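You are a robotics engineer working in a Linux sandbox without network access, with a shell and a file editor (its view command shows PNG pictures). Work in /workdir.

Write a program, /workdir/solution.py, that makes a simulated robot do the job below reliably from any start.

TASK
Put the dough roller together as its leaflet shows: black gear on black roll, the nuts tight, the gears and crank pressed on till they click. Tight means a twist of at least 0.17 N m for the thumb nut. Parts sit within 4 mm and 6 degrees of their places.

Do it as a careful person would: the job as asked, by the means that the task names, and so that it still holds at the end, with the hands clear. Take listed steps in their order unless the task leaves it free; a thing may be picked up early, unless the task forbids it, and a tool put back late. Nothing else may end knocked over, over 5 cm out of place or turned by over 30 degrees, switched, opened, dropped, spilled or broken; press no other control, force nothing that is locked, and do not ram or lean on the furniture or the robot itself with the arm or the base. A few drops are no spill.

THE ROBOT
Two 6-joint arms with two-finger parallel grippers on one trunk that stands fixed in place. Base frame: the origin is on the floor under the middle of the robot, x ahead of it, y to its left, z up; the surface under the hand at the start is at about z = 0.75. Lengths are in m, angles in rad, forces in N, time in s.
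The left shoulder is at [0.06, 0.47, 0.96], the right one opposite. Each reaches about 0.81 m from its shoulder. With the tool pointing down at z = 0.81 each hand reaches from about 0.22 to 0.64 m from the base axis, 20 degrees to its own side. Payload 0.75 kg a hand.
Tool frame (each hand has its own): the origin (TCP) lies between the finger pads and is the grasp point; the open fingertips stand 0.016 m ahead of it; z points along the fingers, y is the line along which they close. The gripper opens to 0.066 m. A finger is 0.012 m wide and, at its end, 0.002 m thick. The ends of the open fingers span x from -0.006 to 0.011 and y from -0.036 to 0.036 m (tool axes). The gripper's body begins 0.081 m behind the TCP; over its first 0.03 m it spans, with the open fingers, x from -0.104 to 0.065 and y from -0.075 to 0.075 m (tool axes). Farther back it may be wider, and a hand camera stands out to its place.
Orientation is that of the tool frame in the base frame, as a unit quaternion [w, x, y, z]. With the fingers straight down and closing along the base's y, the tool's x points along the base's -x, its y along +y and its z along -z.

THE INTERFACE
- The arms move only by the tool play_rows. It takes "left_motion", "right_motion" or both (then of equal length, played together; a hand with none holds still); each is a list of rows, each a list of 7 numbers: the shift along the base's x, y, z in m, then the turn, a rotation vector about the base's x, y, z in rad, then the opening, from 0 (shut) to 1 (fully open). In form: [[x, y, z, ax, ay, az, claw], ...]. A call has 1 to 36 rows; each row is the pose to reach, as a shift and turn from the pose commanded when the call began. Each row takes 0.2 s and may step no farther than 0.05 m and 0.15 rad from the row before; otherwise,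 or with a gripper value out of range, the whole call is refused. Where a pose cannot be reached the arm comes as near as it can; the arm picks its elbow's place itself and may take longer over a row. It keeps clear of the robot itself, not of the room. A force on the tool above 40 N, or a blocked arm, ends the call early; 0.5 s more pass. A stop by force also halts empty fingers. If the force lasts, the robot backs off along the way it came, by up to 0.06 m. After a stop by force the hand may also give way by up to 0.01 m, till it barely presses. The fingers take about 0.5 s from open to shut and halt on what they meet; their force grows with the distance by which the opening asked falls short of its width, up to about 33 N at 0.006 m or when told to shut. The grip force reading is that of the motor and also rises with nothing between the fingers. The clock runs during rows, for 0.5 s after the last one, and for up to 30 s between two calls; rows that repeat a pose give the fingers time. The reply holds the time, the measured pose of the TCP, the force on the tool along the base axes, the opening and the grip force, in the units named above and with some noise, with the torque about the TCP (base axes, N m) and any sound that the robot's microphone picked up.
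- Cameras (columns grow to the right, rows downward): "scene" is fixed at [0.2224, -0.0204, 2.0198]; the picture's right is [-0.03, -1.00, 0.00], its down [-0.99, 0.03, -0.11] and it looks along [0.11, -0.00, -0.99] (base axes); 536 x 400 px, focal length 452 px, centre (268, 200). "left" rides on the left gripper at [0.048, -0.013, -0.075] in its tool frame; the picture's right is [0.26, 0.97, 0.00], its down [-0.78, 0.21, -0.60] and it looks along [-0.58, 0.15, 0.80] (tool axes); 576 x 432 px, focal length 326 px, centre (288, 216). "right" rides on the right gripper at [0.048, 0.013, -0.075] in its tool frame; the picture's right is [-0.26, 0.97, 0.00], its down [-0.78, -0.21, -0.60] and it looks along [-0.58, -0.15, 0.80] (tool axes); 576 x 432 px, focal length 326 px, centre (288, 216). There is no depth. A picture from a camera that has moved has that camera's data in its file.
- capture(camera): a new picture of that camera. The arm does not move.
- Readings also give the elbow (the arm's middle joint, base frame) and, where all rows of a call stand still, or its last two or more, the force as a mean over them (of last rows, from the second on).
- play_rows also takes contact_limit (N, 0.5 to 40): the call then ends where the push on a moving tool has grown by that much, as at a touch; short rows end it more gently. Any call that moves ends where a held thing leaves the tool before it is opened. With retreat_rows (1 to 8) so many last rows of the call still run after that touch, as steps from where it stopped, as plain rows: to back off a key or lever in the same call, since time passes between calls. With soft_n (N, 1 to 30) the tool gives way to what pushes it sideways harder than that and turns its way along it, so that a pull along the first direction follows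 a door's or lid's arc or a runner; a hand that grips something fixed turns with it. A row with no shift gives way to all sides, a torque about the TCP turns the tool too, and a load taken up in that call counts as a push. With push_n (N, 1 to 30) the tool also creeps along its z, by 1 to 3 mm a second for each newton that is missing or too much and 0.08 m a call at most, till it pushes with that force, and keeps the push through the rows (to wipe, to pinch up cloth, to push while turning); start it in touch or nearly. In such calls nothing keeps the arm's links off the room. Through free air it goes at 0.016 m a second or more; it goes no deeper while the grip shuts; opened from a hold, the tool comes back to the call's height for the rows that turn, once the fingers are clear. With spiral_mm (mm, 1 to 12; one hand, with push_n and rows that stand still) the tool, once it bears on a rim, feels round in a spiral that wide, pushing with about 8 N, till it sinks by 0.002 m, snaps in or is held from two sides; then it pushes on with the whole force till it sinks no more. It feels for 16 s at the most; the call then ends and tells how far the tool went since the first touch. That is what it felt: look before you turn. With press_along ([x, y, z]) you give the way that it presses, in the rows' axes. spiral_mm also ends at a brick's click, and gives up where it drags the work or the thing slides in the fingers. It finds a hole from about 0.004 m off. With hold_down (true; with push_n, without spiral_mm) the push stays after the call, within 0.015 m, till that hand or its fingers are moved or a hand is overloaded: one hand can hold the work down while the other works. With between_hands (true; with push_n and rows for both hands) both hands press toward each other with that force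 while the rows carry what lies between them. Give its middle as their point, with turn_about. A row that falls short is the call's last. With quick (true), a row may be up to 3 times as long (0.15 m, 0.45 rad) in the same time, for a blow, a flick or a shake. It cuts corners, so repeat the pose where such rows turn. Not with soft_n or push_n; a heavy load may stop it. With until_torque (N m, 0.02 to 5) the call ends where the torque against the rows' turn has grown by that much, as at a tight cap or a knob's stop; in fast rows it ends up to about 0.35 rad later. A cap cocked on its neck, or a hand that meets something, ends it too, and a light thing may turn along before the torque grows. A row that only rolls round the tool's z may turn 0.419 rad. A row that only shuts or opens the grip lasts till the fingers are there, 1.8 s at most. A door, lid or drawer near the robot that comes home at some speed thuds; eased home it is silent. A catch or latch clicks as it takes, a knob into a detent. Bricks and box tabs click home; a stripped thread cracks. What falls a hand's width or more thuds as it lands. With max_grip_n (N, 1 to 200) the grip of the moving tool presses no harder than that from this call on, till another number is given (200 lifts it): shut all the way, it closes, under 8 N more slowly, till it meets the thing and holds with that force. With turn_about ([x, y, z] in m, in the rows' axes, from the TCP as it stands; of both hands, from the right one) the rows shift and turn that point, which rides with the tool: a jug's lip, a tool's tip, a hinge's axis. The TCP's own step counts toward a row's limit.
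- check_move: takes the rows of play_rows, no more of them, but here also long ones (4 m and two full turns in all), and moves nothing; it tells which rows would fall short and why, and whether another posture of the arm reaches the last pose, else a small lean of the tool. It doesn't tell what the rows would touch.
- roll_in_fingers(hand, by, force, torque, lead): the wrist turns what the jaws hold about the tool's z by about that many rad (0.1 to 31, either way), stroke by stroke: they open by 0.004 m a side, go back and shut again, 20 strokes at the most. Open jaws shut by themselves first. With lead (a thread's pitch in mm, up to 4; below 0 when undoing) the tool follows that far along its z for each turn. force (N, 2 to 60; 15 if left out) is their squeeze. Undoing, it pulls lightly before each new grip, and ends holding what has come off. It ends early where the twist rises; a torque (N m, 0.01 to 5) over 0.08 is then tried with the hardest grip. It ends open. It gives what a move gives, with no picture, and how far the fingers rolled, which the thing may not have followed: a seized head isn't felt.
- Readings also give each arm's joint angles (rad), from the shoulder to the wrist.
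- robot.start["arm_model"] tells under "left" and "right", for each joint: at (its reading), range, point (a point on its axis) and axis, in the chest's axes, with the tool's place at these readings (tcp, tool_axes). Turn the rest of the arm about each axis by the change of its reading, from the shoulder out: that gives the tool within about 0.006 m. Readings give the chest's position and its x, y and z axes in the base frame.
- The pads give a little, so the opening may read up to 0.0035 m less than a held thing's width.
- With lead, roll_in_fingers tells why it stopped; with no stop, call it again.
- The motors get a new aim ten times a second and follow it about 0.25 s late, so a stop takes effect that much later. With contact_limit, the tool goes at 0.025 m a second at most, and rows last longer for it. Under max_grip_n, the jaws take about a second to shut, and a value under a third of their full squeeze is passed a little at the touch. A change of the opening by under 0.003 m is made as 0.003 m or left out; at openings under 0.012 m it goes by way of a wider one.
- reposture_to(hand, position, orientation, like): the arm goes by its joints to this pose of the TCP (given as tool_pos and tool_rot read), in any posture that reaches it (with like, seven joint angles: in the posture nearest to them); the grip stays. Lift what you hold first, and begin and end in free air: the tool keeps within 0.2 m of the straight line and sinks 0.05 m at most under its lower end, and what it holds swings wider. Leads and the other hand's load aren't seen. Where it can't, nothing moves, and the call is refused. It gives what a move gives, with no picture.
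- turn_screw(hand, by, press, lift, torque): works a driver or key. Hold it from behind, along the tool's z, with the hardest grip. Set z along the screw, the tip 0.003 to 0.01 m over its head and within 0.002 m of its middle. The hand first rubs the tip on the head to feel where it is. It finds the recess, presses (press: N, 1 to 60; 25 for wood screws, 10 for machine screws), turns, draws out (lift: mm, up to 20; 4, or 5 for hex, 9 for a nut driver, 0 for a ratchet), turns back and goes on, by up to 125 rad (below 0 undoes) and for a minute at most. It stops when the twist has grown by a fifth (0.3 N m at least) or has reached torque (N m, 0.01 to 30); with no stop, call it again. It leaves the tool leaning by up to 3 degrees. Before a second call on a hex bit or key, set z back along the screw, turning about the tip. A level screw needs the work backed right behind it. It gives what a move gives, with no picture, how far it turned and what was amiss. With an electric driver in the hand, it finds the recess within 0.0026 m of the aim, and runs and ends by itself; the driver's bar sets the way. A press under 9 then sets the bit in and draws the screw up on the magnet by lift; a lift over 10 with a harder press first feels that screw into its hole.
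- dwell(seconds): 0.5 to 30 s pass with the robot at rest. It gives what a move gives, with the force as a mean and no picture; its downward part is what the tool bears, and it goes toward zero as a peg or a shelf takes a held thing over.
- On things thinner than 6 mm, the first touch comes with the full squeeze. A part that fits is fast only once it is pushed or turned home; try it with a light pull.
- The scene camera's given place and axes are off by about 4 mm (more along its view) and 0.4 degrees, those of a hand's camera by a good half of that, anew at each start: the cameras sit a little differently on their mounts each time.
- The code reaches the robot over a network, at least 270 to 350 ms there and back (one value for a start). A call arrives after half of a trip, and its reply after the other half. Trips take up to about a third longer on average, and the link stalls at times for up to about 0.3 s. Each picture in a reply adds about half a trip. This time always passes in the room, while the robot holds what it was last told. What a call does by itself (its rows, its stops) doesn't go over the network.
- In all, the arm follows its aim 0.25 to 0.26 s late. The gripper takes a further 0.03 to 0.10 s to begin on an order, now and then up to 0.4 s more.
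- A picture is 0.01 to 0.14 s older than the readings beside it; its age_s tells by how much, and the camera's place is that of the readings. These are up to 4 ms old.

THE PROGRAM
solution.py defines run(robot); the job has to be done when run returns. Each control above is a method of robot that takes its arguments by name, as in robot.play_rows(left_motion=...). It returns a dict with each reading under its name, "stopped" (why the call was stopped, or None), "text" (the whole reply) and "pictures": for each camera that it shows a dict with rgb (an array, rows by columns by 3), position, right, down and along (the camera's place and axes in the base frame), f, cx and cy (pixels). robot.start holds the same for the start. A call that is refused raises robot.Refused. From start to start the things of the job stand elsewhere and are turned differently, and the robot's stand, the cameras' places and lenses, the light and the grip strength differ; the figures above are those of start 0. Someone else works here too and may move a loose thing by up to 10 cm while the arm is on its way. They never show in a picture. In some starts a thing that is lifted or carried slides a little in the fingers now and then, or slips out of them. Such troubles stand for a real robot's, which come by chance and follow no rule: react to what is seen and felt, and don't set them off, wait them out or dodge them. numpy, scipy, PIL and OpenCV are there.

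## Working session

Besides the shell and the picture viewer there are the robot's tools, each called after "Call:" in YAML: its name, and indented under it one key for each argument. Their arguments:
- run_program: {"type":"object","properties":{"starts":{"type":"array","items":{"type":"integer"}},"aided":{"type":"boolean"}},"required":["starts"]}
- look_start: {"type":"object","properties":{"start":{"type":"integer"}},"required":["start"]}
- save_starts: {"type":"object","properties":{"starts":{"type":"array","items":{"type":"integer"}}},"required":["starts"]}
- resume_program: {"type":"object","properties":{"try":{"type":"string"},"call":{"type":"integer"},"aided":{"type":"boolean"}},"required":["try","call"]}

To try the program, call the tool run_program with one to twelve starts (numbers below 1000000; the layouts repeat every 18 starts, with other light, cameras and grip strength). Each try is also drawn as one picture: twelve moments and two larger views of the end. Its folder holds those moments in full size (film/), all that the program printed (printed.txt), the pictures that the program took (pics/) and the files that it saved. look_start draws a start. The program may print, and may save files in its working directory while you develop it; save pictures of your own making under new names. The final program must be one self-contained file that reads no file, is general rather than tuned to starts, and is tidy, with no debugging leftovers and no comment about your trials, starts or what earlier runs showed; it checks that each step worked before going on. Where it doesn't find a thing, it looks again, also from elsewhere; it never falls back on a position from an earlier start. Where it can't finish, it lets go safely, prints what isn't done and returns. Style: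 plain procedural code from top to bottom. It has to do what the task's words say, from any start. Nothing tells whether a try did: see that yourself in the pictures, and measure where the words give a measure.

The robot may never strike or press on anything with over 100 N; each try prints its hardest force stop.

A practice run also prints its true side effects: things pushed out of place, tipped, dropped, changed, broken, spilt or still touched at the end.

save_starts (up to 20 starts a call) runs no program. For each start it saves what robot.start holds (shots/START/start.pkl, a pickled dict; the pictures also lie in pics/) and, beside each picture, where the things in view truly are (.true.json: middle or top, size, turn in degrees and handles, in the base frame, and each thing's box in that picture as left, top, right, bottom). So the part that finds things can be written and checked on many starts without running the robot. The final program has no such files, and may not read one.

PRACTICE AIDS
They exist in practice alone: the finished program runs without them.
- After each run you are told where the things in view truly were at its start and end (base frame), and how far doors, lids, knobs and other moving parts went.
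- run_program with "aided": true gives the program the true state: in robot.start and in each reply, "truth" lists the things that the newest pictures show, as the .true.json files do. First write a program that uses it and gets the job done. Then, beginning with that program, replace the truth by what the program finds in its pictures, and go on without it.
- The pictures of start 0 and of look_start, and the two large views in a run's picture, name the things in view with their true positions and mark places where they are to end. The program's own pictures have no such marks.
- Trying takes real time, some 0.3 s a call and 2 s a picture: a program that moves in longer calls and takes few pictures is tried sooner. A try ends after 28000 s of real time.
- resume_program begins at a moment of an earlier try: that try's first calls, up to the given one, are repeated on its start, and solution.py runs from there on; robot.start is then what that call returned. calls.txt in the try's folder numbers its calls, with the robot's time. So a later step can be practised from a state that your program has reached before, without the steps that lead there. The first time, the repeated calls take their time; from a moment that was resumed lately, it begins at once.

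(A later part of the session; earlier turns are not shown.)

```bash
cd /workdir && cat src/75_handling.py
```

```text
# ---------------------------------------------------------------- picking up and putting down

def sight(thing):
    """Looks once more at a part that the hand is about to take. Returns its pose as this hand sees it from here."""
    shape, views, others = thing['shape'], thing['views'], all_but(thing)
    lean = 0.004 if lies_flat(shape, thing['T']) else 0.05
    found = fit(views, shape, thing['T'], belief([0.004] * 3 + [lean, lean, 0.1]), (10, 7, 5, 3, 2), others, 1.8)
    last = judge(views[-1:], shape, dict(counts=found['counts'][-1:], edges=found['edges'][-1:], seen=found['seen'][-1:]), others)
    note('  sight', round(last['quality'], 2), found['counts'][-1], difference(found['seen'][-1], thing['T'])[:3] * 1000)  #dev
    snap('sight', views[-1:], shape, found['seen'][-1:])  #dev
    if last['quality'] < 0.3 or mismatch(shape, found['seen'][-1], thing['T']) > 0.012:
        raise Setback(f"the {shape['name']} is not where it was")
    return aligned(shape, found['seen'][-1], thing['T'])


def grip(arm, grasp):
    """Shuts the fingers and checks that they have met something as wide as the grasp."""
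    set_fingers(arm, 0, 2)
    note('  grip', round(arm['width'] * 1000, 1), 'of', round(grasp['width'] * 1000, 1))  #dev
    return max(grasp['width'] - 0.005, 0.3 * grasp['width']) < arm['width'] < grasp['width'] + 0.004


def let_go(arm, opening):
    """Eases the arm, opens the fingers and draws the hand back."""
    thing, arm['held'] = arm['held'], None
    if thing:
        thing.update(T=tool_of(arm) @ thing['in hand'], state='loose', views=[])
    follow(arm, arm['q'], hold=0)
    set_fingers(arm, opening, 2)
    tools = np.array([backed(tool_of(arm), share * STAND_OFF) for share in (1, 0.7, 0.4, 0.2)])
    rooms = np.where(np.isfinite(postures(arm, tools)).any((1, 2)), hand_room(tools, opening, obstacles()), -1)
    glide(arm, tools[np.minimum(rooms, 0.003).argmax()], 0.008)


def approach(thing, hold):
    """Brings the open hand round a part, steered by its camera. Returns the part's pose as the hand last saw it."""
    arm, grasp, shape = hold['arm'], hold['grasp'], thing['shape']
    on_part, T = inv(thing['T']) @ hold['tool'], thing['T']
    park(other_arm(arm))
    arm['claw'] = grasp['opening'] / OPEN
    travel(arm, straight(arm, backed(hold['tool'], STAND_OFF), 0.02, hold['q'])[-1])
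    near = 0.004 + min(0.02, np.max(TIP - apply(inv(on_part), shape['corners'])[:, 2]))
    for distance in (near + 0.004, near):
        thing['views'] = thing['views'][-3:] + [look(arm['hand'])]
        T = sight(thing)
        tool = T @ on_part
        if distance > near:
            glide(arm, backed(tool, distance))
        else:
            line_up(arm, backed(tool, distance), tool[:3, 3], tool[:3, 2], 0.02, max(0.0005, (grasp['opening'] - grasp['width']) / 12))
    low = room_gap(apply(hold['tool'], hand_points(grasp['opening'])[:8])).min() < 0.0012
    glide(arm, shifted(tool, -0.004 * EZ * low), 0.005, None if low else 0.0012)
    note('  at grasp', difference(tool_of(arm), tool)[:3] * 1000, 'low' * int(low))  #dev
    return T


def centred(tool, T, grasp):
    """The part's pose in tool axes once the shutting fingers have squared it between them."""
    in_hand = inv(tool) @ T
    planned = inv(grasp['tools'][0])
    point, axis = apply(in_hand, grasp['point']), in_hand[:3, :3] @ planned[1, :3]
    return nudged(in_hand, np.r_[-point[1] * EY, np.cross(axis, EY)], point)


def check_grip(arm):
    """Notices if the fingers have lost what they held."""
    thing = arm['held']
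    if thing and arm['width'] < max(thing['gripped'] - 0.0045, 0.4 * thing['gripped']):
        T = tool_of(arm) @ thing['in hand']
        corners = apply(T, thing['shape']['corners'])
        thing.update(state='loose', views=[], T=shifted(T, -EZ * (corners[:, 2] - floor_under(corners)).min()))
        thing['grasp']['cost'] += 1
        arm['held'] = None
        raise Setback(f"the {thing['shape']['name']} has slipped out of the fingers")


def see_held(arm, view):
    """Finds the held part's pose in the fingers. It is taken to lie as it was gripped unless the picture clearly says otherwise."""
    check_grip(arm)
    thing, tool = arm['held'], tool_pose(arm, view['joints'][arm['hand']])
    shape, expected, pad = thing['shape'], tool @ thing['as gripped'], apply(tool, (0, 0, 0.01))
    L = lever(expected[:3, 3], pad)

    def fitted(guess, spreads, reaches):
        prior = L.T @ belief(spreads, tool[:3, :3]) @ L
        return judge([view], shape, fit([view], shape, guess, prior, reaches, (), 0.05), ())
    found = fitted(expected, [0.001, 0.0003, 0.001, 0.005, 0.006, 0.005], (9, 6, 4, 3, 2))
    spins = (0,) if found['quality'] > 0.9 * thing.get('held quality', 0.62) else (0, 0.1, -0.1, 0.25, -0.25)
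    slid = max([fitted(nudged(expected, np.r_[0, 0, 0, spin * tool[:3, 1]], pad), [0.002, 0.0004, 0.002, 0.04, 0.06, 0.03], (16, 11, 7, 4, 3, 2))
                for spin in spins], key=lambda f: f['quality'])
    note('  held', round(found['quality'], 2), round(slid['quality'], 2), found['counts'], len(spins), *[difference(inv(tool) @ aligned(shape, f['T'], expected), thing['as gripped']) * [1000, 1000, 1000, 57, 57, 57] for f in (found, slid)], round(arm['width'] * 1000, 1))  #dev
    if slid['quality'] > max(found['quality'] + 0.04, 0.3):
        if mismatch(shape, slid['T'], found['T']) > 0.002:
            thing['correction'] = np.eye(4)
        found = slid
        thing['as gripped'] = inv(tool) @ aligned(shape, slid['T'], expected)
    snap('held', [view], shape, found['seen'])  #dev
    if found['quality'] > 0.25:
        thing.update({'in hand': inv(tool) @ aligned(shape, found['T'], expected) @ thing['correction'], 'held quality': found['quality']})
    thing['T'] = tool @ thing['in hand']


def pick(thing, hold):
    arm, grasp = hold['arm'], hold['grasp']
    twin = inv(thing['T']) @ hold['T']
    T = approach(thing, hold) @ twin
    tool = tool_of(arm)
    if not grip(arm, grasp):
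        grasp['cost'] += 0.5
        let_go(arm, grasp['opening'])
        raise Setback(f"the fingers missed the {thing['shape']['name']}")
    thing.pop('held quality', None)
    thing.update({'state': 'held', 'gripped': arm['width'], 'grasp': grasp, 'taken from': hold, 'correction': np.eye(4)})
    thing['in hand'] = thing['as gripped'] = centred(tool, T, grasp)
    arm['held'] = thing
    glide(arm, shifted(tool_of(arm), -way_out(thing)), 0.006)
    thing.pop('way', None)
    see_held(arm, look(arm['hand']))


def tool_for(arm, T):
    return T @ inv(arm['held']['in hand'])


def carry_to(arm, T, like):
    """Carries the held part through free air to a pose and looks at it there."""
    travel(arm, nearest_posture(arm, tool_for(arm, T), like))
    view = look(arm['hand'])
    see_held(arm, view)
    return view


def set_down(arm, hold):
    """Stands the held part on the table."""
    thing = arm['held']
    carry_to(arm, shifted(hold['T'], 0.035 * EZ), hold['q'])
    glide(arm, tool_for(arm, shifted(hold['T'], 0.004 * EZ)), 0.008)
    for depth in (0.003, 0.006):
        goal = tool_for(arm, shifted(hold['T'], -depth * EZ))
        follow(arm, straight(arm, goal, 0.002))
        note('  down', depth, difference(tool_of(arm), goal)[:3] * 1000)  #dev
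        if tool_of(arm)[2, 3] - goal[2, 3] > 0.002:
            break
    let_go(arm, thing['grasp']['opening'])
    thing['T'] = settled(thing['shape'], thing['T'])


def put_down(arm):
    """Frees the hand: stands the part on a free spot as it is held now, or else puts it back."""
    thing = arm['held']
    grasps, cloud = [dict(thing['grasp'], tools=twins_of(thing['shape']) @ inv(thing['in hand']))], obstacles()
    where, h, hold = staging(thing['shape'], grasps, cloud), HANDS.index(arm['hand']), None
    while not hold and where['least'][:, h].min(initial=np.inf) < np.inf:
        hold = settle(where, where['least'][:, h, 0].argmin(), h, 0, grasps, cloud)
    set_down(arm, hold or thing['taken from'])


def touch_height(tool, points):
    """How far the shut hand has to be raised from this pose so that it only just touches some points, and the point that it touches."""
    for height in np.arange(-0.004, 0.016, 0.0007):
        gaps = hand_gap(apply(inv(shifted(tool, height * EZ)), points), 0)
        if gaps.min() > 0.0005:
            return height, points[gaps.argmin()]
    return np.inf, points[0]


def drag_merit(points, way, cloud):
    """How much a part gains by sliding this way: it comes nearer to an arm, or into the open. Minus infinity if the way is blocked."""
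    track = points + way * np.linspace(0, 1, 6)[:, None, None]
    gaps = np.minimum(cloud.query(track)[0], track[..., 1] - TABLE['right']).min(1)
    steps_up = floor_under(track + unit(way) * 0.004) > np.maximum(track[..., 2] - 0.001, floor_under(points) + 0.001)
    if gaps[1:].min() < min(gaps[0], 0.012) or steps_up.any() or not on_table(track[-1], 0.01).all():
        return -np.inf
    before, after = (max(min(norm((p.mean(0) - arm['shoulder'])[:2]) for arm in ARMS.values()), 0.52) for p in track[[0, -1]])
    return before - after + min(gaps[-1], 0.04) - min(gaps[0], 0.04)


def draw_nearer(thing):
    """Slides a part that can't be gripped where it lies, with the shut fingers pressed on it where that won't tip it over."""
    arm, shape, cloud = nearer_arm(middle_of(thing)), thing['shape'], obstacles(thing)
    points, options = apply(thing['T'], np.vstack([shape['edge'], shape['skin']])), []
    heights, tree = points[:, 2] - floor_under(points), cKDTree(cloud)
    feet = cv2.convexHull((points[heights < heights.min() + 0.003, :2] / MM).astype(np.float32))
    ways = [np.r_[way, 0] for length in (0.04, 0.07, 0.1, 0.14) for way in circle(length)]
    merits = np.array([drag_merit(points[::4], way, tree) for way in ways])
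    for k in RNG.choice(np.argsort(-merits)[:8], 600):
        tip, way = points[RNG.integers(len(points))], ways[k]
        out = tip - arm['shoulder']
        R = turns(2, np.arctan2(out[1], out[0]) + RNG.normal(0, 0.3)) @ turns(1, np.pi - RNG.uniform(0, 1)) @ turns(2, np.pi * RNG.integers(2))
        tool = pose(tip - R @ (0.003, 0, TIP), R)
        if merits[k] > -np.inf and np.isfinite(postures(arm, shifted(tool, 0.01 * unit(out)))).any():
            near = nearby(points, tip[None], 0.04)
            (height, touch), ahead = touch_height(tool, near), touch_height(shifted(tool, 0.004 * unit(way)), near)[0]
            foot = touch + unit(way) * 0.6 * (touch[2] - floor_under(touch[None])[0])
            margin = cv2.pointPolygonTest(feet, tuple(foot[:2] / MM), True) * MM
            if max(height, ahead) < np.inf:
                lever_arm = abs(np.cross(unit(way), touch - points.mean(0))[2])
                tool, righting = shifted(tool, height * EZ), np.cross(R[:, 2], -EZ) * 4 * max(-way @ unit(out), 0)
                options.append((0.3 * merits[k] + min(margin, 0.012) + 3 * min(margin, 0) + 3 * min(ahead - height, 0.002) - 0.3 * lever_arm,
                                tool, nudged(tool, np.r_[way, righting], touch), way))
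    shut = dict(opening=0, width=0)
    for merit, first, last, way in sorted(options, key=lambda option: -option[0])[:80]:
        q, end = (stance(arm, tool, shut, -0.03 * EZ, cloud, 0.003)[1] for tool in (first, last))
        if q is not None and end is not None and np.abs(q - end).max() < 1.2:
            break
    else:
        raise Setback(f"no way to take hold of the {shape['name']}")
    note('DRAG', shape['name'], round(merit * 1000), way * 1000, first[:3, 2], apply(inv(thing['T']), apply(first, (0.003, 0, TIP))) * 1000)  #dev
    park(other_arm(arm))
    arm['claw'] = 0.0
    travel(arm, straight(arm, shifted(first, 0.03 * EZ), 0.02, q)[-1])
    thing['views'] = thing['views'][-3:] + [look(arm['hand'])]
    error = sight(thing)[:3, 3] - thing['T'][:3, 3]
    glide(arm, shifted(first, error + 0.008 * EZ), 0.008, 0.002)
    for tool, height, step in ((first, -0.006, 0.003), (last, -0.006, 0.005), (last, 0.03, 0.008)):
        follow(arm, straight(arm, shifted(tool, error + height * EZ), step))
        note('  dragging', difference(tool_of(arm), shifted(tool, error + height * EZ))[:3] * 1000, felt(arm))  #dev
    thing.update(T=shifted(thing['T'], way), views=[])
```

```bash
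cd /workdir && cat src/80_fitting.py src/85_frame.py
```

```text
# ---------------------------------------------------------------- putting parts into their seats

GIVE = np.array([6.4, 3.5, 2.2, 14, 7.4, 75]) * 1e-3
NUT_TWIST = 0.3
WRIST_END = 2.7
PRESSED = ('black gear', 'white gear', 'crank')


def move_frame(T):
    """The frame has been shifted, and with it all that is mounted on it."""
    frame = things_named('frame')[0]
    shift = lying_at(T[:3, 3], np.arctan2(T[1, 0], T[0, 0])) @ inv(lying_at(frame['T'][:3, 3], np.arctan2(frame['T'][1, 0], frame['T'][0, 0])))
    for thing in [frame] + [step['thing'] for step in STEPS if step['thing']]:
        thing['T'] = shift @ thing['T']


def fit_frame(views, others=()):
    """The frame in some views: where it is believed to be or, if that fits clearly better, shifted."""
    frame = things_named('frame')[0]
    fits = [fit(views, frame['shape'], frame['T'], belief([spread, spread, 0.0003, 0.001, 0.001, 5 * spread]), reaches, all_but(frame) + list(others), 2)
            for spread, reaches in ((0.001, (10, 7, 5, 3, 2)), (0.008, (26, 18, 12, 8, 5, 3, 2)))]
    steady, moved = (found['edges'] @ found['counts'] / (found['counts'].sum() + 20) for found in fits)
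    found = fits[int(moved > steady + 0.03)]
    note('  frame', round(steady, 2), round(moved, 2), found['counts'], difference(found['seen'][-1], frame['T']) * [1000, 1000, 1000, 57, 57, 57])  #dev
    snap('frame', views, frame['shape'], found['seen'], all_but(frame))  #dev
    if max(steady, moved) < 0.27 and found['counts'].sum() > 120:
        frame['lost'] = True
        raise Setback('the frame is not where it was')
    if max(steady, moved) > 0.45 and found['counts'].sum() > 120 and mismatch(frame['shape'], fits[1]['T'], frame['T']) > 0.005:
        move_frame(fits[1]['T'])
    return found


def frame_seen(view):
    """The frame's pose as this view shows it, which takes the arm's remaining error out."""
    found = fit_frame([view])
    return found['seen'][0] if found['edges'][0] > 0.25 and found['counts'][0] > 30 else frame_pose()


def anchor(views, others=()):
    """Sets the cameras' poses right by the frame in their pictures."""
    found = fit_frame(views, others)
    for view, seen, edges, count in zip(views, found['seen'], found['edges'], found['counts']):
        if edges > 0.25 and count > 30:
            view['T'] = frame_pose() @ inv(seen) @ view['T']


def second_look(arm):
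    """One camera tells badly how far off the held part is. The other hand's looks from the side, and the part's pose is corrected."""
    thing, helper = arm['held'], other_arm(arm)
    fingers = [solid + EY * arm['width'] / 2 for solid in KINDS['finger']['solids']]
    gripper = dict(shape=make_shape(mirrored(fingers, 1) + [box(*(corners.T.ravel() / MM)) for corners in BODY], 20), T=tool_of(arm))
    others = all_but(thing) + [gripper]
    views = close_views(helper, marks_of(thing), 2, others, [dict(T=tool_of(arm) @ arm['mount'])])
    views.append(look(arm['hand']))
    see_held(arm, views[-1])
    in_camera = inv(views[-1]['T']) @ thing['T']
    anchor(views, [gripper])
    own = views[-1]['T'] @ in_camera
    fits = [judge(views, thing['shape'], fit(views, thing['shape'], own, belief([0.004] * 3 + [0.03] * 3), reaches, others, 0.5), others)
            for reaches in ((6, 4, 3, 2), (14, 10, 7, 5, 3, 2))]
    found = max(fits, key=lambda f: f['quality'])
    note('  second look', round(found['quality'], 2), found['counts'], found['edges'], difference(inv(frame_pose()) @ aligned(thing['shape'], found['T'], own), inv(frame_pose()) @ own) * [1000, 1000, 1000, 57, 57, 57], truth_error(thing['shape'], found['T']))  #dev
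    snap('second', views, thing['shape'], found['seen'], others)  #dev
    if found['quality'] > 0.3 and found['counts'][:-1].sum() > 25:
        change = inv(own) @ aligned(thing['shape'], found['T'], own)
        thing.update({'correction': thing['correction'] @ change, 'in hand': thing['in hand'] @ change})
    park(helper)


def leading_point(shape, T, way):
    """The middle of the side of a part that goes in first."""
    corners = apply(T, shape['corners'])
    return T[:3, 3] + way * np.max((corners - T[:3, 3]) @ way)


def push(arm, tool, way, step=0.002):
    """Moves the tool toward a pose that may lie beyond a contact. Returns how far it stays short of it along the way."""
    follow(arm, straight(arm, tool, step))
    return (tool[:3, 3] - tool_of(arm)[:3, 3]) @ way


def left_to_go(arm, T, way):
    return (T[:3, 3] - (tool_of(arm) @ arm['held']['in hand'])[:3, 3]) @ way


def seat_seen(arm, place, step):
    """Looks at the held part and the frame. Returns the pose of the seat (place, in the frame's axes) and the way in."""
    view = look(arm['hand'])
    see_held(arm, view)
    frame = frame_seen(view)
    return frame @ place, frame[:3, :3] @ step['way']


def hover(arm, place, step, height, within=0.4 * MM):
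    """Lines the held part up with its seat, at a height before it."""
    shape = arm['held']['shape']
    for _ in range(3):
        T, way = seat_seen(arm, place, step)
        tool = tool_for(arm, shifted(T, -way * height))
        far = miss(arm, tool)
        if far > 0.003:
            glide(arm, tool, 0.006)
        line_up(arm, tool, leading_point(shape, shifted(T, -way * height), way), way, min(shape['radius'], 0.05), within)
        if far < 15 * within:
            break
    return T, way


def come_before(arm, hold, place, step):
    """Carries the held part to where it is still clear of the frame, and lines it up there."""
    T, way, cloud = frame_pose() @ place, frame_pose()[:3, :3] @ step['way'], obstacles()
    if hand_room(tool_for(arm, T)[None], arm['held']['grasp']['opening'], cloud)[0] < -0.0015:
        raise Setback(f"the {step['name']} has turned too far in the fingers")
    height = step['entry'] + 0.013
    q = nearest_posture(arm, tool_for(arm, shifted(T, -way * height)), hold['q'])
    while clearance(arm, q, arm['width'], cloud)[0] < 0.009 and height < step['entry'] + 0.05:
        if not np.any(np.abs(postures(arm, tool_for(arm, shifted(T, -way * (height + 0.005))))[0] - q).max(1) < 0.5):
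            break
        height += 0.005
        q = nearest_posture(arm, tool_for(arm, shifted(T, -way * height)), q)
    travel(arm, q)
    if height > step['entry'] + 0.014:
        hover(arm, place, step, height, 0.8 * MM)


def enter(arm, place, step, entry):
    """Starts the held part into its seat, feeling round the place if it meets something. Returns the seat's pose and the way in."""
    across = np.eye(3)[np.abs(step['way']) < 0.5]
    rounds = [(0, 0)] * 3 + list(circle(1.5, sides=4)) + list(circle(3, sides=8))
    for attempt, offset in enumerate(np.array(rounds) @ across * MM):
        if attempt == 0 and step['name'] in FORCE_SECOND: hover(arm, place, step, entry + 0.003); second_look(arm)  #dev
        if attempt == 1:
            second_look(arm)
        T, way = hover(arm, shifted(place, offset), step, entry + 0.003)
        tool = tool_for(arm, shifted(T, -way * (entry - 0.006)))
        short = push(arm, tool, way)
        note('  entry', offset * 1000, round(short * 1000, 1), difference(tool_of(arm), tool)[:3] * 1000)  #dev
        if short < 0.003:
            return T, way
        glide(arm, shifted(tool_of(arm), -way * 0.006), 0.004)
    raise Setback(f"the {step['name']} does not go in")


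def slide_in(arm, T, way, end):
    """Slides the held part on till it is so far from its seat (below 0: bears on it). Returns how far it is from its seat then."""
    for depth in list(np.arange(left_to_go(arm, T, way) - 0.018, max(end, 0) + 0.004, -0.018)) + [0.002] * (end < 0) + [end]:
        short = push(arm, tool_for(arm, shifted(T, -way * depth)), way, 0.003)
        note('  slide', round(depth * 1000), round(short * 1000, 1))  #dev
        if short + depth > 0.003 and short > 0.003:
            short = push(arm, tool_for(arm, shifted(T, -way * (depth + short - 0.012))), way, 0.003)
            note('  harder', round(short * 1000, 1))  #dev
            if short > 0.009:
                break
    return left_to_go(arm, T, way)


def lower_in(arm, place, step, started):
    """Puts a loosely fitting part into its seat. The cover passes the nuts and gears a little aside and is then started anew."""
    stages = {'cover': [(step['entry'], 2.2 * MM, 0.021), (0.0145, 0, -0.004)]}.get(step['name'], [(step['entry'], 0, -0.004)])
    for entry, aside, end in [(0.005, 0, -0.004)] if started else stages:
        for attempt in range(3):
            T, way = enter(arm, shifted(place, aside * EX), step, entry)
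            left = slide_in(arm, T, way, end)
            if left < max(end, 0) + 0.0035 or (attempt == 2 and left < 0.008):
                break
            note('  jammed', round(left * 1000, 1))  #dev
            glide(arm, tool_for(arm, shifted(T, -way * (entry + 0.004))), 0.005)
        else:
            raise Setback(f"the {step['name']} jams")
    return True


def press_on(arm, place, step, started):
    """Presses a gear or the crank along its shaft till it snaps home. The joints are aimed so that the push is straight."""
    T, way = seat_seen(arm, place, step) if started else enter(arm, place, step, step['entry'])
    SOUNDS.clear()
    force, left = 0, left_to_go(arm, T, way)
    for _ in range(40):
        stride = 0.008 if left > 0.012 else 0.003
        aims = aims_along(arm, straight(arm, tool_for(arm, shifted(T, -way * (left - stride))), 0.002))[0]
        play({arm['hand']: aims + GIVE * (way @ jacobian(arm, arm['q'], T[:3, 3] - way * left)[:3]) * force})
        check_grip(arm)
        gone, left = left - left_to_go(arm, T, way), left_to_go(arm, T, way)
        note('  press', force, 'left', round(left * 1000, 1), felt(arm), difference(tool_of(arm), tool_for(arm, shifted(T, -way * left))) * [1000, 1000, 1000, 57, 57, 57])  #dev
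        if any('snap' in sound or 'click' in sound for sound in SOUNDS):
            return True
        if force > 42 or left < -0.012:
            break
        force = force + 4 if gone < 0.4 * stride else max(force - 2 * (gone > stride), 0)
    return False


def tighten(arm):
    """Turns on in small steps with the full grip. Returns whether the twist rose to what a tight nut takes."""
    set_fingers(arm, 0, max_grip_n=200)
    twist = 0
    for turned in range(16):
        reply = spin(arm, 0.06 if twist < 0.18 else 0.03)
        twist = -np.array(reply[arm['hand'] + '_torque']) @ tool_of(arm)[:3, 2]
        note('   twist', round(twist, 2), round(arm['q'][5], 3))  #dev
        if twist > NUT_TWIST:
            return True
        if turned > 3 and twist < 0.11:
            break
    return False


def screw_on(arm, place, step, started):
    """Runs a nut down its stud with strokes of the wrist and tightens it."""
    T, way = seat_seen(arm, place, step) if started else enter(arm, place, step, step['entry'])
    left = left_to_go(arm, T, way) if started else slide_in(arm, T, way, 0.003)
    tip_height, turned = (T[:3, 3] - tool_for(arm, T)[:3, 3]) @ way, 0
    for _ in range(14):
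        set_fingers(arm, 0, max_grip_n=15)
        check_grip(arm)
        before = arm['q'][5] * arm['side']
        stopped = spin(arm, max(WRIST_END - 0.6 - before, 0.01), until_torque=0.12)['stopped']
        turned += arm['q'][5] * arm['side'] - before
        note('  stroke', round(turned, 1), bool(stopped), in_frame(arm), felt(arm))  #dev
        if (stopped or turned > 36 or started) and tighten(arm):
            return True
        set_fingers(arm, arm['held']['grasp']['opening'], max_grip_n=200)
        spin(arm, -WRIST_END - arm['q'][5] * arm['side'])
        left = max(min(left, 0.006 - turned / (2 * np.pi) * MM), 0)
        R = tool_of(arm)[:3, :3]
        tool = pose(T[:3, 3] - way * (tip_height + left / 2), turn(np.cross(R[:, 2], way)) @ R)
        if miss(arm, tool) > 0.0015:
            glide(arm, tool, 0.004, 0.0012)
    return False


def check_seat(arm, thing, step):
    """Measures how a part sits in the frame. Returns its offset from its place: a shift and a turn in the frame's axes."""
    shape, others = thing['shape'], all_but(thing)
    views = [look(arm['hand'])]
    views += close_views(arm, marks_of(thing), 1, others, views)
    anchor(views)
    home = aligned(shape, frame_pose() @ step['T'], thing['T'])

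    def fitted(T, spreads, reaches):
        return judge(views, shape, fit(views, shape, T, belief(spreads), reaches, others, 0.5), others)
    seated = fitted(home, [0.002, 0.002, 0.0005, 0.005, 0.005, 0.02], (5, 4, 3, 2))
    free = max([fitted(T, [0.004] * 3 + [0.08] * 3, (12, 8, 6, 4, 3, 2)) for T in (home, thing['T'])], key=lambda f: f['quality'])
    found = free if free['quality'] > seated['quality'] + 0.04 else seated
    thing.update(T=aligned(shape, found['T'], home), views=views)
    offset = difference(inv(frame_pose()) @ thing['T'], inv(frame_pose()) @ home)
    note('  seat', round(seated['quality'], 2), round(free['quality'], 2), found['counts'], offset * [1000, 1000, 1000, 57, 57, 57], 'truth', truth_seat(step))  #dev
    snap('seat', views, shape, found['seen'], others)  #dev
    return offset if found['quality'] > 0.25 else np.ones(6)


# ---------------------------------------------------------------- bringing the frame within reach

STUDS = np.array([(x, y, 0.114) for x in (-0.0701, 0.0701) for y in (-0.0441, 0.0441)])
FOOTPRINT = np.array([(x, y, 0) for x in np.linspace(-0.125, 0.125, 26) for y in np.linspace(-0.075, 0.075, 16)])


def working_place():
    """The place nearest to the frame's own from which each stud can be reached with a hand pointing straight down."""
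    T = frame_pose()
    xs, ys, yaws = np.meshgrid(np.arange(TABLE['near'] + 0.06, T[0, 3] + 0.005, 0.005), T[1, 3] + np.arange(-0.09, 0.091, 0.005),
                               np.arctan2(T[1, 0], T[0, 0]) + np.radians(np.arange(-12, 12.1, 2)))
    places = poses(np.c_[xs.ravel(), ys.ravel(), np.full(xs.size, T[2, 3])], turns(2, yaws.ravel()))

    def placed(points):
        return points @ np.swapaxes(places[:, :3, :3], 1, 2) + places[:, None, :3, 3]
    reach = np.min([norm(placed(STUDS)[..., :2] - arm['shoulder'][:2]) for arm in ARMS.values()], 0).max(1)
    outline = placed(FOOTPRINT[[0, 7, 15, -16, -8, -1]])
    cost = norm(places[:, :3, 3] - T[:3, 3]) + 0.1 * np.abs(yaws.ravel() + np.pi / 2) + 300 * np.maximum(reach - 0.555, 0) ** 2
    cost += 3 * np.maximum(TABLE['near'] + 0.004 - outline[..., 0].min(1), 0)
    for board in things_named('rack board', 'gear board'):
        gaps = (np.abs(apply(inv(board['T']), outline)[..., :2]) - board['shape']['solids'][0].max((0, 1))[:2]).max(-1).min(1)
        cost += 30 * np.maximum(0.012 - gaps, 0)
    return places[cost.argmin()]


def between_poses(A, B, count):
    return np.array([nudged(A, difference(B, A) * share) for share in np.linspace(0, 1, count)])


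def corridor_to(place):
    return np.vstack([apply(T, FOOTPRINT) for T in between_poses(frame_pose(), place, 4)])


def frame_holds(place):
    """A grasp on the frame for each hand that suits the whole way to the place, with the hands clear of each other."""
    frame = things_named('frame')[0]
    cloud, stops, options = obstacles(frame), between_poses(frame['T'], place, 3), []
    for arm in ARMS.values():
        options.append([])
        for grasp in grasps_of(frame['shape']):
            stances = [stance(arm, T @ grasp['tools'][0], grasp, -0.002 * EZ, cloud) for T in stops]
            if all(q is not None for _, q in stances) and np.abs(stances[0][1] - stances[-1][1]).max() < 1.5:
                qs = np.array([q for _, q in stances])
                options[-1].append(dict(arm=arm, grasp=grasp, q=qs[0], cost=grasp['cost'] + np.mean([cost for cost, _ in stances]),
                                        balls=arm_balls(arm, qs + joint_error(arm, qs))))
    pairs = [(a, b) for a in options[0] for b in options[1] if a['grasp']['point'][0] < 0 < b['grasp']['point'][0]
             and (norm(a['balls'][0][:, :, None] - b['balls'][0][:, None]) - a['balls'][1] - a['balls'][1][:, None]).min() > 0.015]
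    if not pairs:
        raise Setback('no way to hold the frame')
    return min(pairs, key=lambda pair: pair[0]['cost'] + pair[1]['cost'])


def put_aside(thing, keep_out):
    """Moves a loose part to a free spot away from some points."""
    inspect(thing)
    grasps, cloud = grasps_of(thing['shape']), obstacles(thing)
    holds = cheapest_way(site(thing['T'], way_out(thing), grasps), None, staging(thing['shape'], grasps, cloud, keep_out), grasps, cloud)[1]
    if not holds:
        return draw_nearer(thing)
    pick(thing, holds[0])
    set_down(holds[0]['arm'], holds[1])


def drag(holds, place):
    """Slides the frame to a place with both hands."""
    frame, arms = things_named('frame')[0], [hold['arm'] for hold in holds]
    for arm, hold in zip(arms, holds):
        arm['claw'] = hold['grasp']['opening'] / OPEN
        on_frame = hold['grasp']['tools'][0]
        travel(arm, straight(arm, backed(frame['T'] @ on_frame, STAND_OFF), 0.02, hold['q'])[-1])
        tool = frame_seen(look(arm['hand'])) @ on_frame
        glide(arm, backed(tool, 0.02), within=0.0015)
        glide(arm, tool, 0.005, 0.002)
    if all([grip(arm, hold['grasp']) for arm, hold in zip(arms, holds)]):
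        start, lead = frame['T'], np.zeros(6)
        seats = [inv(start) @ tool_of(arm) for arm in arms]
        before = np.array([apply(tool_of(arm), (0, 0, 0.01)) for arm in arms])
        for _ in range(12):
            change = difference(place, frame['T'])
            note('  drag', change * [1000, 1000, 1000, 57, 57, 57], lead[:3] * 1000, [NOW['read'][h + '_contact_force'] for h in ARMS])  #dev
            if norm(change[:2]) < 0.003 and abs(change[5]) < 0.025:
                break
            goal = nudged(frame['T'], change * min(1, 0.05 / norm(change[:2])))
            stops = between_poses(frame['T'], nudged(goal, lead), 12)[1:]
            paths = {arm['hand']: aims_along(arm, [nearest_posture(arm, T @ on_frame, arm['q']) for T in stops])[0] for arm, on_frame in zip(arms, seats)}
            stopped = play(paths)['stopped']
            after = np.array([apply(tool_of(arm), (0, 0, 0.01)) for arm in arms])
            spin = np.cross(unit(before[1] - before[0]), unit(after[1] - after[0]))[2]
            frame['T'] = nudged(start, np.r_[(after - before).mean(0) * (1, 1, 0), 0, 0, np.arcsin(spin)], before.mean(0))
            lead = np.clip(lead + 0.8 * difference(goal, frame['T']), -np.array([0.025, 0.015, 0, 0, 0, 0.1]), [0.025, 0.015, 0, 0, 0, 0.1])
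            if stopped:
                break
        play({arm['hand']: [resting_aim(arm, arm['q'])] * 2 for arm in arms})
    for arm, hold in zip(arms, holds):
        let_go(arm, hold['grasp']['opening'])


def refit_frame():
    """Measures the frame anew with both hands' cameras and adds the pictures to their calibration."""
    frame, views = things_named('frame')[0], []
    for arm in ARMS.values():
        views += close_views(arm, apply(frame['T'], STUDS * (1, 1, 0.6)), 3, ())
    for reaches in ((16, 12, 8, 6, 4, 3), (4, 3, 2)):
        found = fit(views, frame['shape'], frame['T'], belief(LYING_FLAT), reaches, all_but(frame), 3)
        move_frame(found['T'])
        new = sightings_of(frame, views, found)
        calibrate(SIGHTINGS + new, views)
    note('frame refit', found['edges'], np.array([s['misfit'] for s in new]), truth_error(frame['shape'], frame['T']))  #dev
    SIGHTINGS.extend(new)


def forget_frame():
    """What was seen of the frame so far still calibrates the arms, but no longer tells where the frame is."""
    frame = things_named('frame')[0]
    before = dict(frame)
    SIGHTINGS[:] = [dict(s, thing=before) if s['thing'] is frame else s for s in SIGHTINGS]


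def find_frame_again():
    for arm in ARMS.values():
        park(arm)
    forget_frame()
    scene = look('scene')
    move_frame(find_landmark(scene, 'frame', clues([scene], KINDS['frame'], 1, (), 0.07)[0], 0.06, 44)['T'])
    THINGS.pop()
    refit_frame()


def bring_frame_near():
    place = working_place()
    corridor = corridor_to(place)
    for thing in loose_things():
        if cKDTree(corridor[:, :2]).query(apply(thing['T'], cloud_of(thing['shape']))[:, :2])[0].min() < 0.012:
            put_aside(thing, np.vstack([corridor + shift for shift in (0.03 * EY, -0.03 * EY, -0.08 * EX)]))
    holds = frame_holds(place)
    forget_frame()
    drag(holds, place)
    refit_frame()
```

```bash
cd /workdir && cat src/90_job.py dev/full.py dev/hooks.py build.sh dev/res.sh dev/ed.py
```

```text
# ---------------------------------------------------------------- the job

def easiest_part(steps):
    """The part to fetch next for one of these seats; one that was left half in comes first."""
    name = steps[0]['name']
    for step in steps:
        if step['thing']:
            return step['thing']
    if not any(thing['state'] == 'loose' for thing in things_named(name)):
        take_stock(look_round(), 0.3)
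    things = [thing for thing in things_named(name) if thing['state'] == 'loose']
    if not things:
        raise Setback(f'no {name} is to be seen')
    return things[0] if len(things) == 1 else min(things, key=lambda thing: min(plan(thing, steps)['cost'], 30) + thing.get('setbacks', 0))


def make_room(thing, steps):
    """Moves aside a loose part that keeps the hand from this one or from its seat; failing that, slides this one to a better place."""
    spots = np.array([middle_of(thing)] + [(frame_pose() @ step['T'])[:3, 3] for step in steps])
    others = sorted([other for other in loose_things() if other is not thing], key=lambda other: norm(spots - middle_of(other)).min())[:4]
    if plan(thing, steps, others)['cost'] == np.inf:
        return draw_nearer(thing)
    for ignored in [[other] for other in others] + [others[:count] for count in range(2, len(others) + 1)]:
        if plan(thing, steps, ignored)['cost'] < np.inf:
            return put_aside(ignored[-1], (spots[:, None] + np.c_[circle(0.06), np.zeros(24)]).reshape(-1, 3))


def is_seated(step, offset):
    """Whether a part is in its place. The rolls have some end play, which the gears and the crank share."""
    play = 0.003 * (step['name'] in PRESSED or 'roll' in step['name'])
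    shift = offset[:3] - np.clip(offset[0], -play, play) * EX
    return norm(shift) < 0.0028 and norm(offset[3:] * (step['name'] != 'crank', 1, 1)) < 0.07


def work_on(steps):
    """One carry toward filling one of some seats for the same kind of part."""
    thing = easiest_part(steps)
    started = thing.pop('started', False)
    if started:
        steps = [step for step in steps if step['thing'] is thing]
    else:
        inspect(thing)
    thing['setbacks'] = thing.get('setbacks', 0) + 1
    way = plan(thing, steps)
    note('PLAN', steps[0]['name'], round(float(way['cost']), 1), *(way['cost'] < np.inf and (way['start']['arm']['hand'], way['start']['grasp']['point'] * 1000, way['start']['tool'][:3, 2], way['end']['tool'][:3, 2], way['step'] and way['step']['T'][:2, 3] * 1000) or ()))  #dev
    if way['cost'] == np.inf:
        return make_room(thing, steps)
    if thing['setbacks'] % 4 == 0 and not started and norm((middle_of(thing) - nearer_arm(middle_of(thing))['shoulder'])[:2]) > 0.57:
        return draw_nearer(thing)
    arm, step = way['start']['arm'], way['step']
    pick(thing, way['start'])
    for other in steps:
        other['thing'] = None
    if not step:
        thing['setbacks'] -= 2
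        return set_down(arm, way['end'])
    place = inv(frame_pose()) @ way['end']['T']
    keep(cam='state', state=state(), call=NOW['calls'], tag='picked')  #dev
    if not started:
        come_before(arm, way['end'], place, step)
    thing['way'] = frame_pose()[:3, :3] @ step['way'] * (step['entry'] + 0.015)
    home = (press_on if step['name'] in PRESSED else screw_on if step['name'] == 'nut' else lower_in)(arm, place, step, started)
    let_go(arm, thing['grasp']['opening'])
    step['thing'] = thing
    offset = check_seat(arm, thing, step)
    if home and is_seated(step, offset):
        step['done'], thing['state'] = True, 'fixed'
    elif step['name'] == 'tray' and norm(offset[:3]) < 0.015:
        thing.update(started=True, way=-0.008 * EZ)
    elif step['name'] in PRESSED + ('nut',) and norm(np.cross(offset[:3], step['way'])) < 0.004 and -offset[:3] @ step['way'] < step['entry'] - 0.003:
        thing.update(started=True, way=thing['way'] * 0.001)
    note('STEP', step['name'], 'done' if step['done'] else 'NOT DONE')  #dev
    keep(cam='state', state=state(), call=NOW['calls'], tag=step['name'])  #dev


def withdraw(arm):
    """Takes a hand out of a tight spot: a held part back along its way in, an empty hand back along its fingers."""
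    thing = arm['held']
    if thing and 'way' in thing:
        way, cloud = thing.pop('way'), obstacles()
        for _ in range(int(norm(way) / 0.015) + 3):
            if clearance(arm, arm['q'], arm['width'], cloud)[0] > 0.006:
                break
            glide(arm, shifted(tool_of(arm), -unit(way) * 0.015), 0.005)
    elif not thing and (arm['claw'] == 0 or clearance(arm, arm['q'], arm['width'], obstacles())[0] < 0.004):
        let_go(arm, max(arm['width'] + 0.008, 0.02))


def recover():
    """After a setback: frees both hands and, if need be, finds the frame again."""
    for arm in ARMS.values():
        for remedy in (check_grip, withdraw, lambda arm: arm['held'] and put_down(arm)):
            try:
                remedy(arm)
            except Setback as setback:
                note('RECOVERY SETBACK', setback)  #dev
    if things_named('frame')[0].pop('lost', False):
        find_frame_again()


def keep_trying(task, finished, attempts):
    for _ in range(attempts):
        if finished():
            break
        try:
            if any(arm['held'] for arm in ARMS.values()) or things_named('frame')[0].get('lost'):
                recover()
            else:
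                task()
        except Setback as setback:
            note('SETBACK', setback)  #dev
            recover()
    return finished()


def assemble():
    for name in dict.fromkeys(step['name'] for step in STEPS):
        steps = [step for step in STEPS if step['name'] == name]
        if not keep_trying(lambda: work_on([step for step in steps if not step['done']]), lambda: all(step['done'] for step in steps), 6 + 6 * len(steps)):
            return


def get_ready():
    views = survey()
    if take_stock(views, 0.45):
        take_stock(views + look_round(), 0.3)
    keep(cam='state', state=state(), call=NOW['calls'], tag='surveyed')  #dev
    keep_trying(bring_frame_near, lambda: norm(working_place()[:3, 3] - frame_pose()[:3, 3]) < 0.009, 5)
    keep(cam='state', state=state(), call=NOW['calls'], tag='ready')  #dev


def run(robot):
    LINK['robot'] = robot
    set_up_arms(robot.start)
    get_ready()
    assemble()
    for arm in ARMS.values():
        park(arm)
    missing = [step['name'] for step in STEPS if not step['done']]
    print('Not done: ' + ', '.join(missing) if missing else 'The dough roller is put together.')
def experiment(robot):
    if 'BLOB' not in globals(): get_ready()
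    for name in dict.fromkeys(step['name'] for step in STEPS):
        steps = [step for step in STEPS if step['name'] == name]
        if not keep_trying(lambda: work_on([step for step in steps if not step['done']]), lambda: all(step['done'] for step in steps) or NOW['clock'] > 6500, 4 + 3 * len(steps)):
            note('GIVEN UP', name)
            if name in ('block', 'idler roll', 'drive roll', 'bar') or any(arm['held'] for arm in ARMS.values()): break
    for arm in ARMS.values(): park(arm)
    print('not done', [step['name'] for step in STEPS if not step['done']], round(NOW['clock']))


# ======== dev hooks
import pickle, time, traceback, sys
np.set_printoptions(precision=2, suppress=True, linewidth=170)
LOGF = open('log.pkl', 'wb'); TR = open('trace.txt', 'w', buffering=1); NOW = dict(clock=0, calls=0, pics=0, read=None, truth=None)
def note(*a): print(f"[{NOW['calls']} {NOW['clock']:.0f}s cpu{time.process_time():.0f} p{NOW['pics']}]", *a, file=TR)
def keep(**d): pickle.dump(d, LOGF); LOGF.flush()
def state():
    return dict(arms={h: {k: v for k, v in a.items() if k not in ('held', 'sample view')} for h, a in ARMS.items()}, scene=SCENE_CALIBRATION.copy(), table=dict(TABLE), casts=dict(CASTS),
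                things=[dict({k: v for k, v in t.items() if k not in ('shape', 'views', 'taken from')}, name=t['shape']['name']) for t in THINGS], held={h: [t is a['held'] for t in THINGS] for h, a in ARMS.items()},
                steps=[next((k for k, t in enumerate(THINGS) if t is step['thing']), None) for step in STEPS], done=[step['done'] for step in STEPS])
class Spy:
    def __init__(s, r): s.r = r; s.Refused = r.Refused; s.start = r.start; NOW['read'] = r.start
    def __getattr__(s, name):
        def f(**kw):
            NOW['calls'] += 1
            try: r = getattr(s.r, name)(**kw)
            except s.Refused as e: NOW['calls'] -= 1; note('REFUSED', name, e, kw.get('like'), ARMS[kw['hand']]['q'] if 'hand' in kw else ''); raise
            if r.get('truth'): NOW['truth'] = r['truth']
            if name == 'capture':
                p = dict(r['pictures'][kw['camera']]); p['rgb'] = cv2.imencode('.png', p['rgb'])[1]
                keep(cam=kw['camera'], pic=p, read={k: v for k, v in NOW['read'].items() if k not in ('pictures', 'arm_model', 'truth')}, truth=r.get('truth'), state=state(), call=NOW['calls'], where=[f.name for f in traceback.extract_stack()[-7:-1]])
                NOW['pics'] += 1
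            else:
                NOW['read'] = r; NOW['clock'] = r['clock']
                extra = [l for l in r['text'].split('\n') if not l.startswith(('left_', 'right_', 'clock', 'chest', 'left joints allow', 'right joints allow', 'stops so far')) and l.strip()]
                if r['stopped'] or extra or name not in ('play_rows', 'reposture_to'): note(name, r['stopped'], ' | '.join(extra)[:400])
                NOW['extra'] = extra
            return r
        return f
def begin(robot):
    LINK['robot'] = r = Spy(robot)
    if 'BLOB' in globals():
        import base64, zlib
        s = pickle.loads(zlib.decompress(base64.b64decode(BLOB))); NOW['calls'] = s['call']; s = s['state']
        start = r.dwell(seconds=0.5); set_up_arms(dict(start, pictures={h: r.capture(camera=h)['pictures'][h] for h in ('left', 'right')}))
        SCENE_CALIBRATION[:] = s['scene']; TABLE.update(s['table']); CASTS.update(s['casts'])
        for t in s['things']: THINGS.append(dict(t, shape=KINDS[t['name']], views=[]))
        for h, a in ARMS.items():
            a.update(s['arms'][h]); a['aim'] = None
            a['held'] = next((t for t, k in zip(THINGS, s['held'][h]) if k), None)
        take_readings(start)
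        for h, a in ARMS.items():
            w = a['width']; a['width'] = OPEN; a['sample view'] = dict(look(h), image=None); a['width'] = w
        for step, k in zip(STEPS, s.get('steps', [])): step['thing'] = None if k is None else THINGS[k]
        for step, k in zip(STEPS, s.get('done', [])): step['done'] = k
    else: set_up_arms(robot.start)
def run(robot):
    begin(robot)
    try: experiment(robot)
    except BaseException: note(traceback.format_exc()); print('EXC', traceback.format_exc().split('\n')[-2][:150])
    keep(cam='state', state=state())
NAMES={'frame':'roller frame','tray':'flour catcher','guard':'finger guard','chute':'feed chute','block':'bearing block','bar':'clamp bar','cover':'gear cover','nut':'thumb nut','white gear':'white roll gear','black gear':'black roll gear','drive roll':'drive roll','idler roll':'idler roll','crank':'crank'}
TRUTH = {}; SNAPS = []
def truth_of(name, c):
    tt = [t for t in (NOW['truth'] or []) if NAMES[name] in t['name']]
    return min(tt, key=lambda t: norm(c - t['centre'])) if tt else None
def truth_error(shape, T):
    c = apply(T, shape['middle']); t = truth_of(shape['name'], c)
    return f"at {np.round(c * 1000)} up {T[2, :3]}" + (f" err {np.round((c - t['centre']) * 1000)} tilt {t.get('tilt')}" if t else '')
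def truth_seat(step):
    f = truth_of('frame', np.zeros(3)); c = apply(frame_pose() @ step['T'], KINDS[step['name']]['middle']); t = truth_of(step['name'], c)
    if not (f and t): return None
    F = pose(np.array(f['centre']) * (1, 1, 0) + 0.75 * EZ, frame_pose()[:3, :3])
    return np.round((apply(inv(F), t['centre']) - apply(step['T'], KINDS[step['name']]['middle'])) * 1000, 1), t.get('tilt'), t.get('turn')
def snap(tag, views, shape, seen, others=()):
    for view, T in zip(views, seen):
        im = (255 * (np.clip((view['image'] / 15.) ** 2 - 8, 0, 255) / 255) ** 0.8).astype(np.uint8)
        idx = edges_in_view(view, shape, T, others)[0]
        keep(cam='snap', tag=tag + ' ' + shape['name'], call=NOW['calls'], jpg=cv2.imencode('.jpg', im, [cv2.IMWRITE_JPEG_QUALITY, 88])[1], uv=project(view, apply(T, shape['edge'][idx]))[0].astype(np.float32))
def pic(tag, hand):
    v = look(hand); im = (255 * (np.clip((v['image'] / 15.) ** 2 - 8, 0, 255) / 255) ** 0.8).astype(np.uint8)
    keep(cam='snap', tag=tag, call=NOW['calls'], jpg=cv2.imencode('.jpg', im, [cv2.IMWRITE_JPEG_QUALITY, 88])[1], uv=np.zeros((0, 2))); return v
def in_frame(arm): return apply(inv(frame_pose()), tool_of(arm)[:3, 3]) * 1000
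def felt(arm): r = NOW['read']; h = arm['hand']; return f"F {r[h + '_contact_force']} T {r[h + '_torque']} w {r[h + '_gripper_width']} g {r[h + '_grasp_force']}"
def truths(name): return [(np.round(np.array(t['centre']) * 1000, 1), {k: v for k, v in t.items() if k not in ('centre', 'name', 'size', 'box', 'boxes', 'top')}) for t in NOW['truth'] or [] if NAMES[name] in t['name']]
FORCE_SECOND = []
#!/bin/bash
# ./build.sh [dev script]  -> solution.py
cd /workdir; if [ -n "$1" ]; then cat src/*.py dev/hooks.py "$@" > solution.py; else cat src/*.py | grep -v '#dev$' > solution.py; fi; python3 -m py_compile solution.py && wc -l solution.py
#!/bin/bash
# res.sh RUN START CALL script... : build with the state saved at that call
cd /workdir; python3 - "$1" "$2" "$3" > /tmp/blob.py <<'P'
import sys,pickle,zlib,base64;sys.path.insert(0,'dev');from sn import stream
L=[l for l in stream(*sys.argv[1:3]) if 'state' in l and l.get('call')==int(sys.argv[3])]
print('BLOB=%r'%base64.b64encode(zlib.compress(pickle.dumps(dict(call=L[-1]['call'],state=L[-1]['state'])))))
P
shift 3; ./build.sh /tmp/blob.py "$@"
def sub(f,a,b,n=1):
    p='/workdir/'+(f if '/' in f else [x for x in __import__('glob').glob('src/'+f+'_*.py',root_dir='/workdir')][0]);s=open(p).read()
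    assert s.count(a)>=1,('missing',f,a[:60]);assert n==0 or s.count(a)==n,('count',s.count(a),f,a[:60])
    open(p,'w').write(s.replace(a,b))
def fn(f,name,new):
    import re
    p='/workdir/'+(f if '/' in f else [x for x in __import__('glob').glob('src/'+f+'_*.py',root_dir='/workdir')][0]);s=open(p).read()
    m=re.search(r'^def '+name+r'\(.*?\n(?=\n\n\S|\Z)',s,re.S|re.M);assert m,name
    open(p,'w').write(s[:m.start()]+(new.strip('\n')+'\n' if new.strip() else '')+s[m.end()+(0 if new.strip() else 2):])
```

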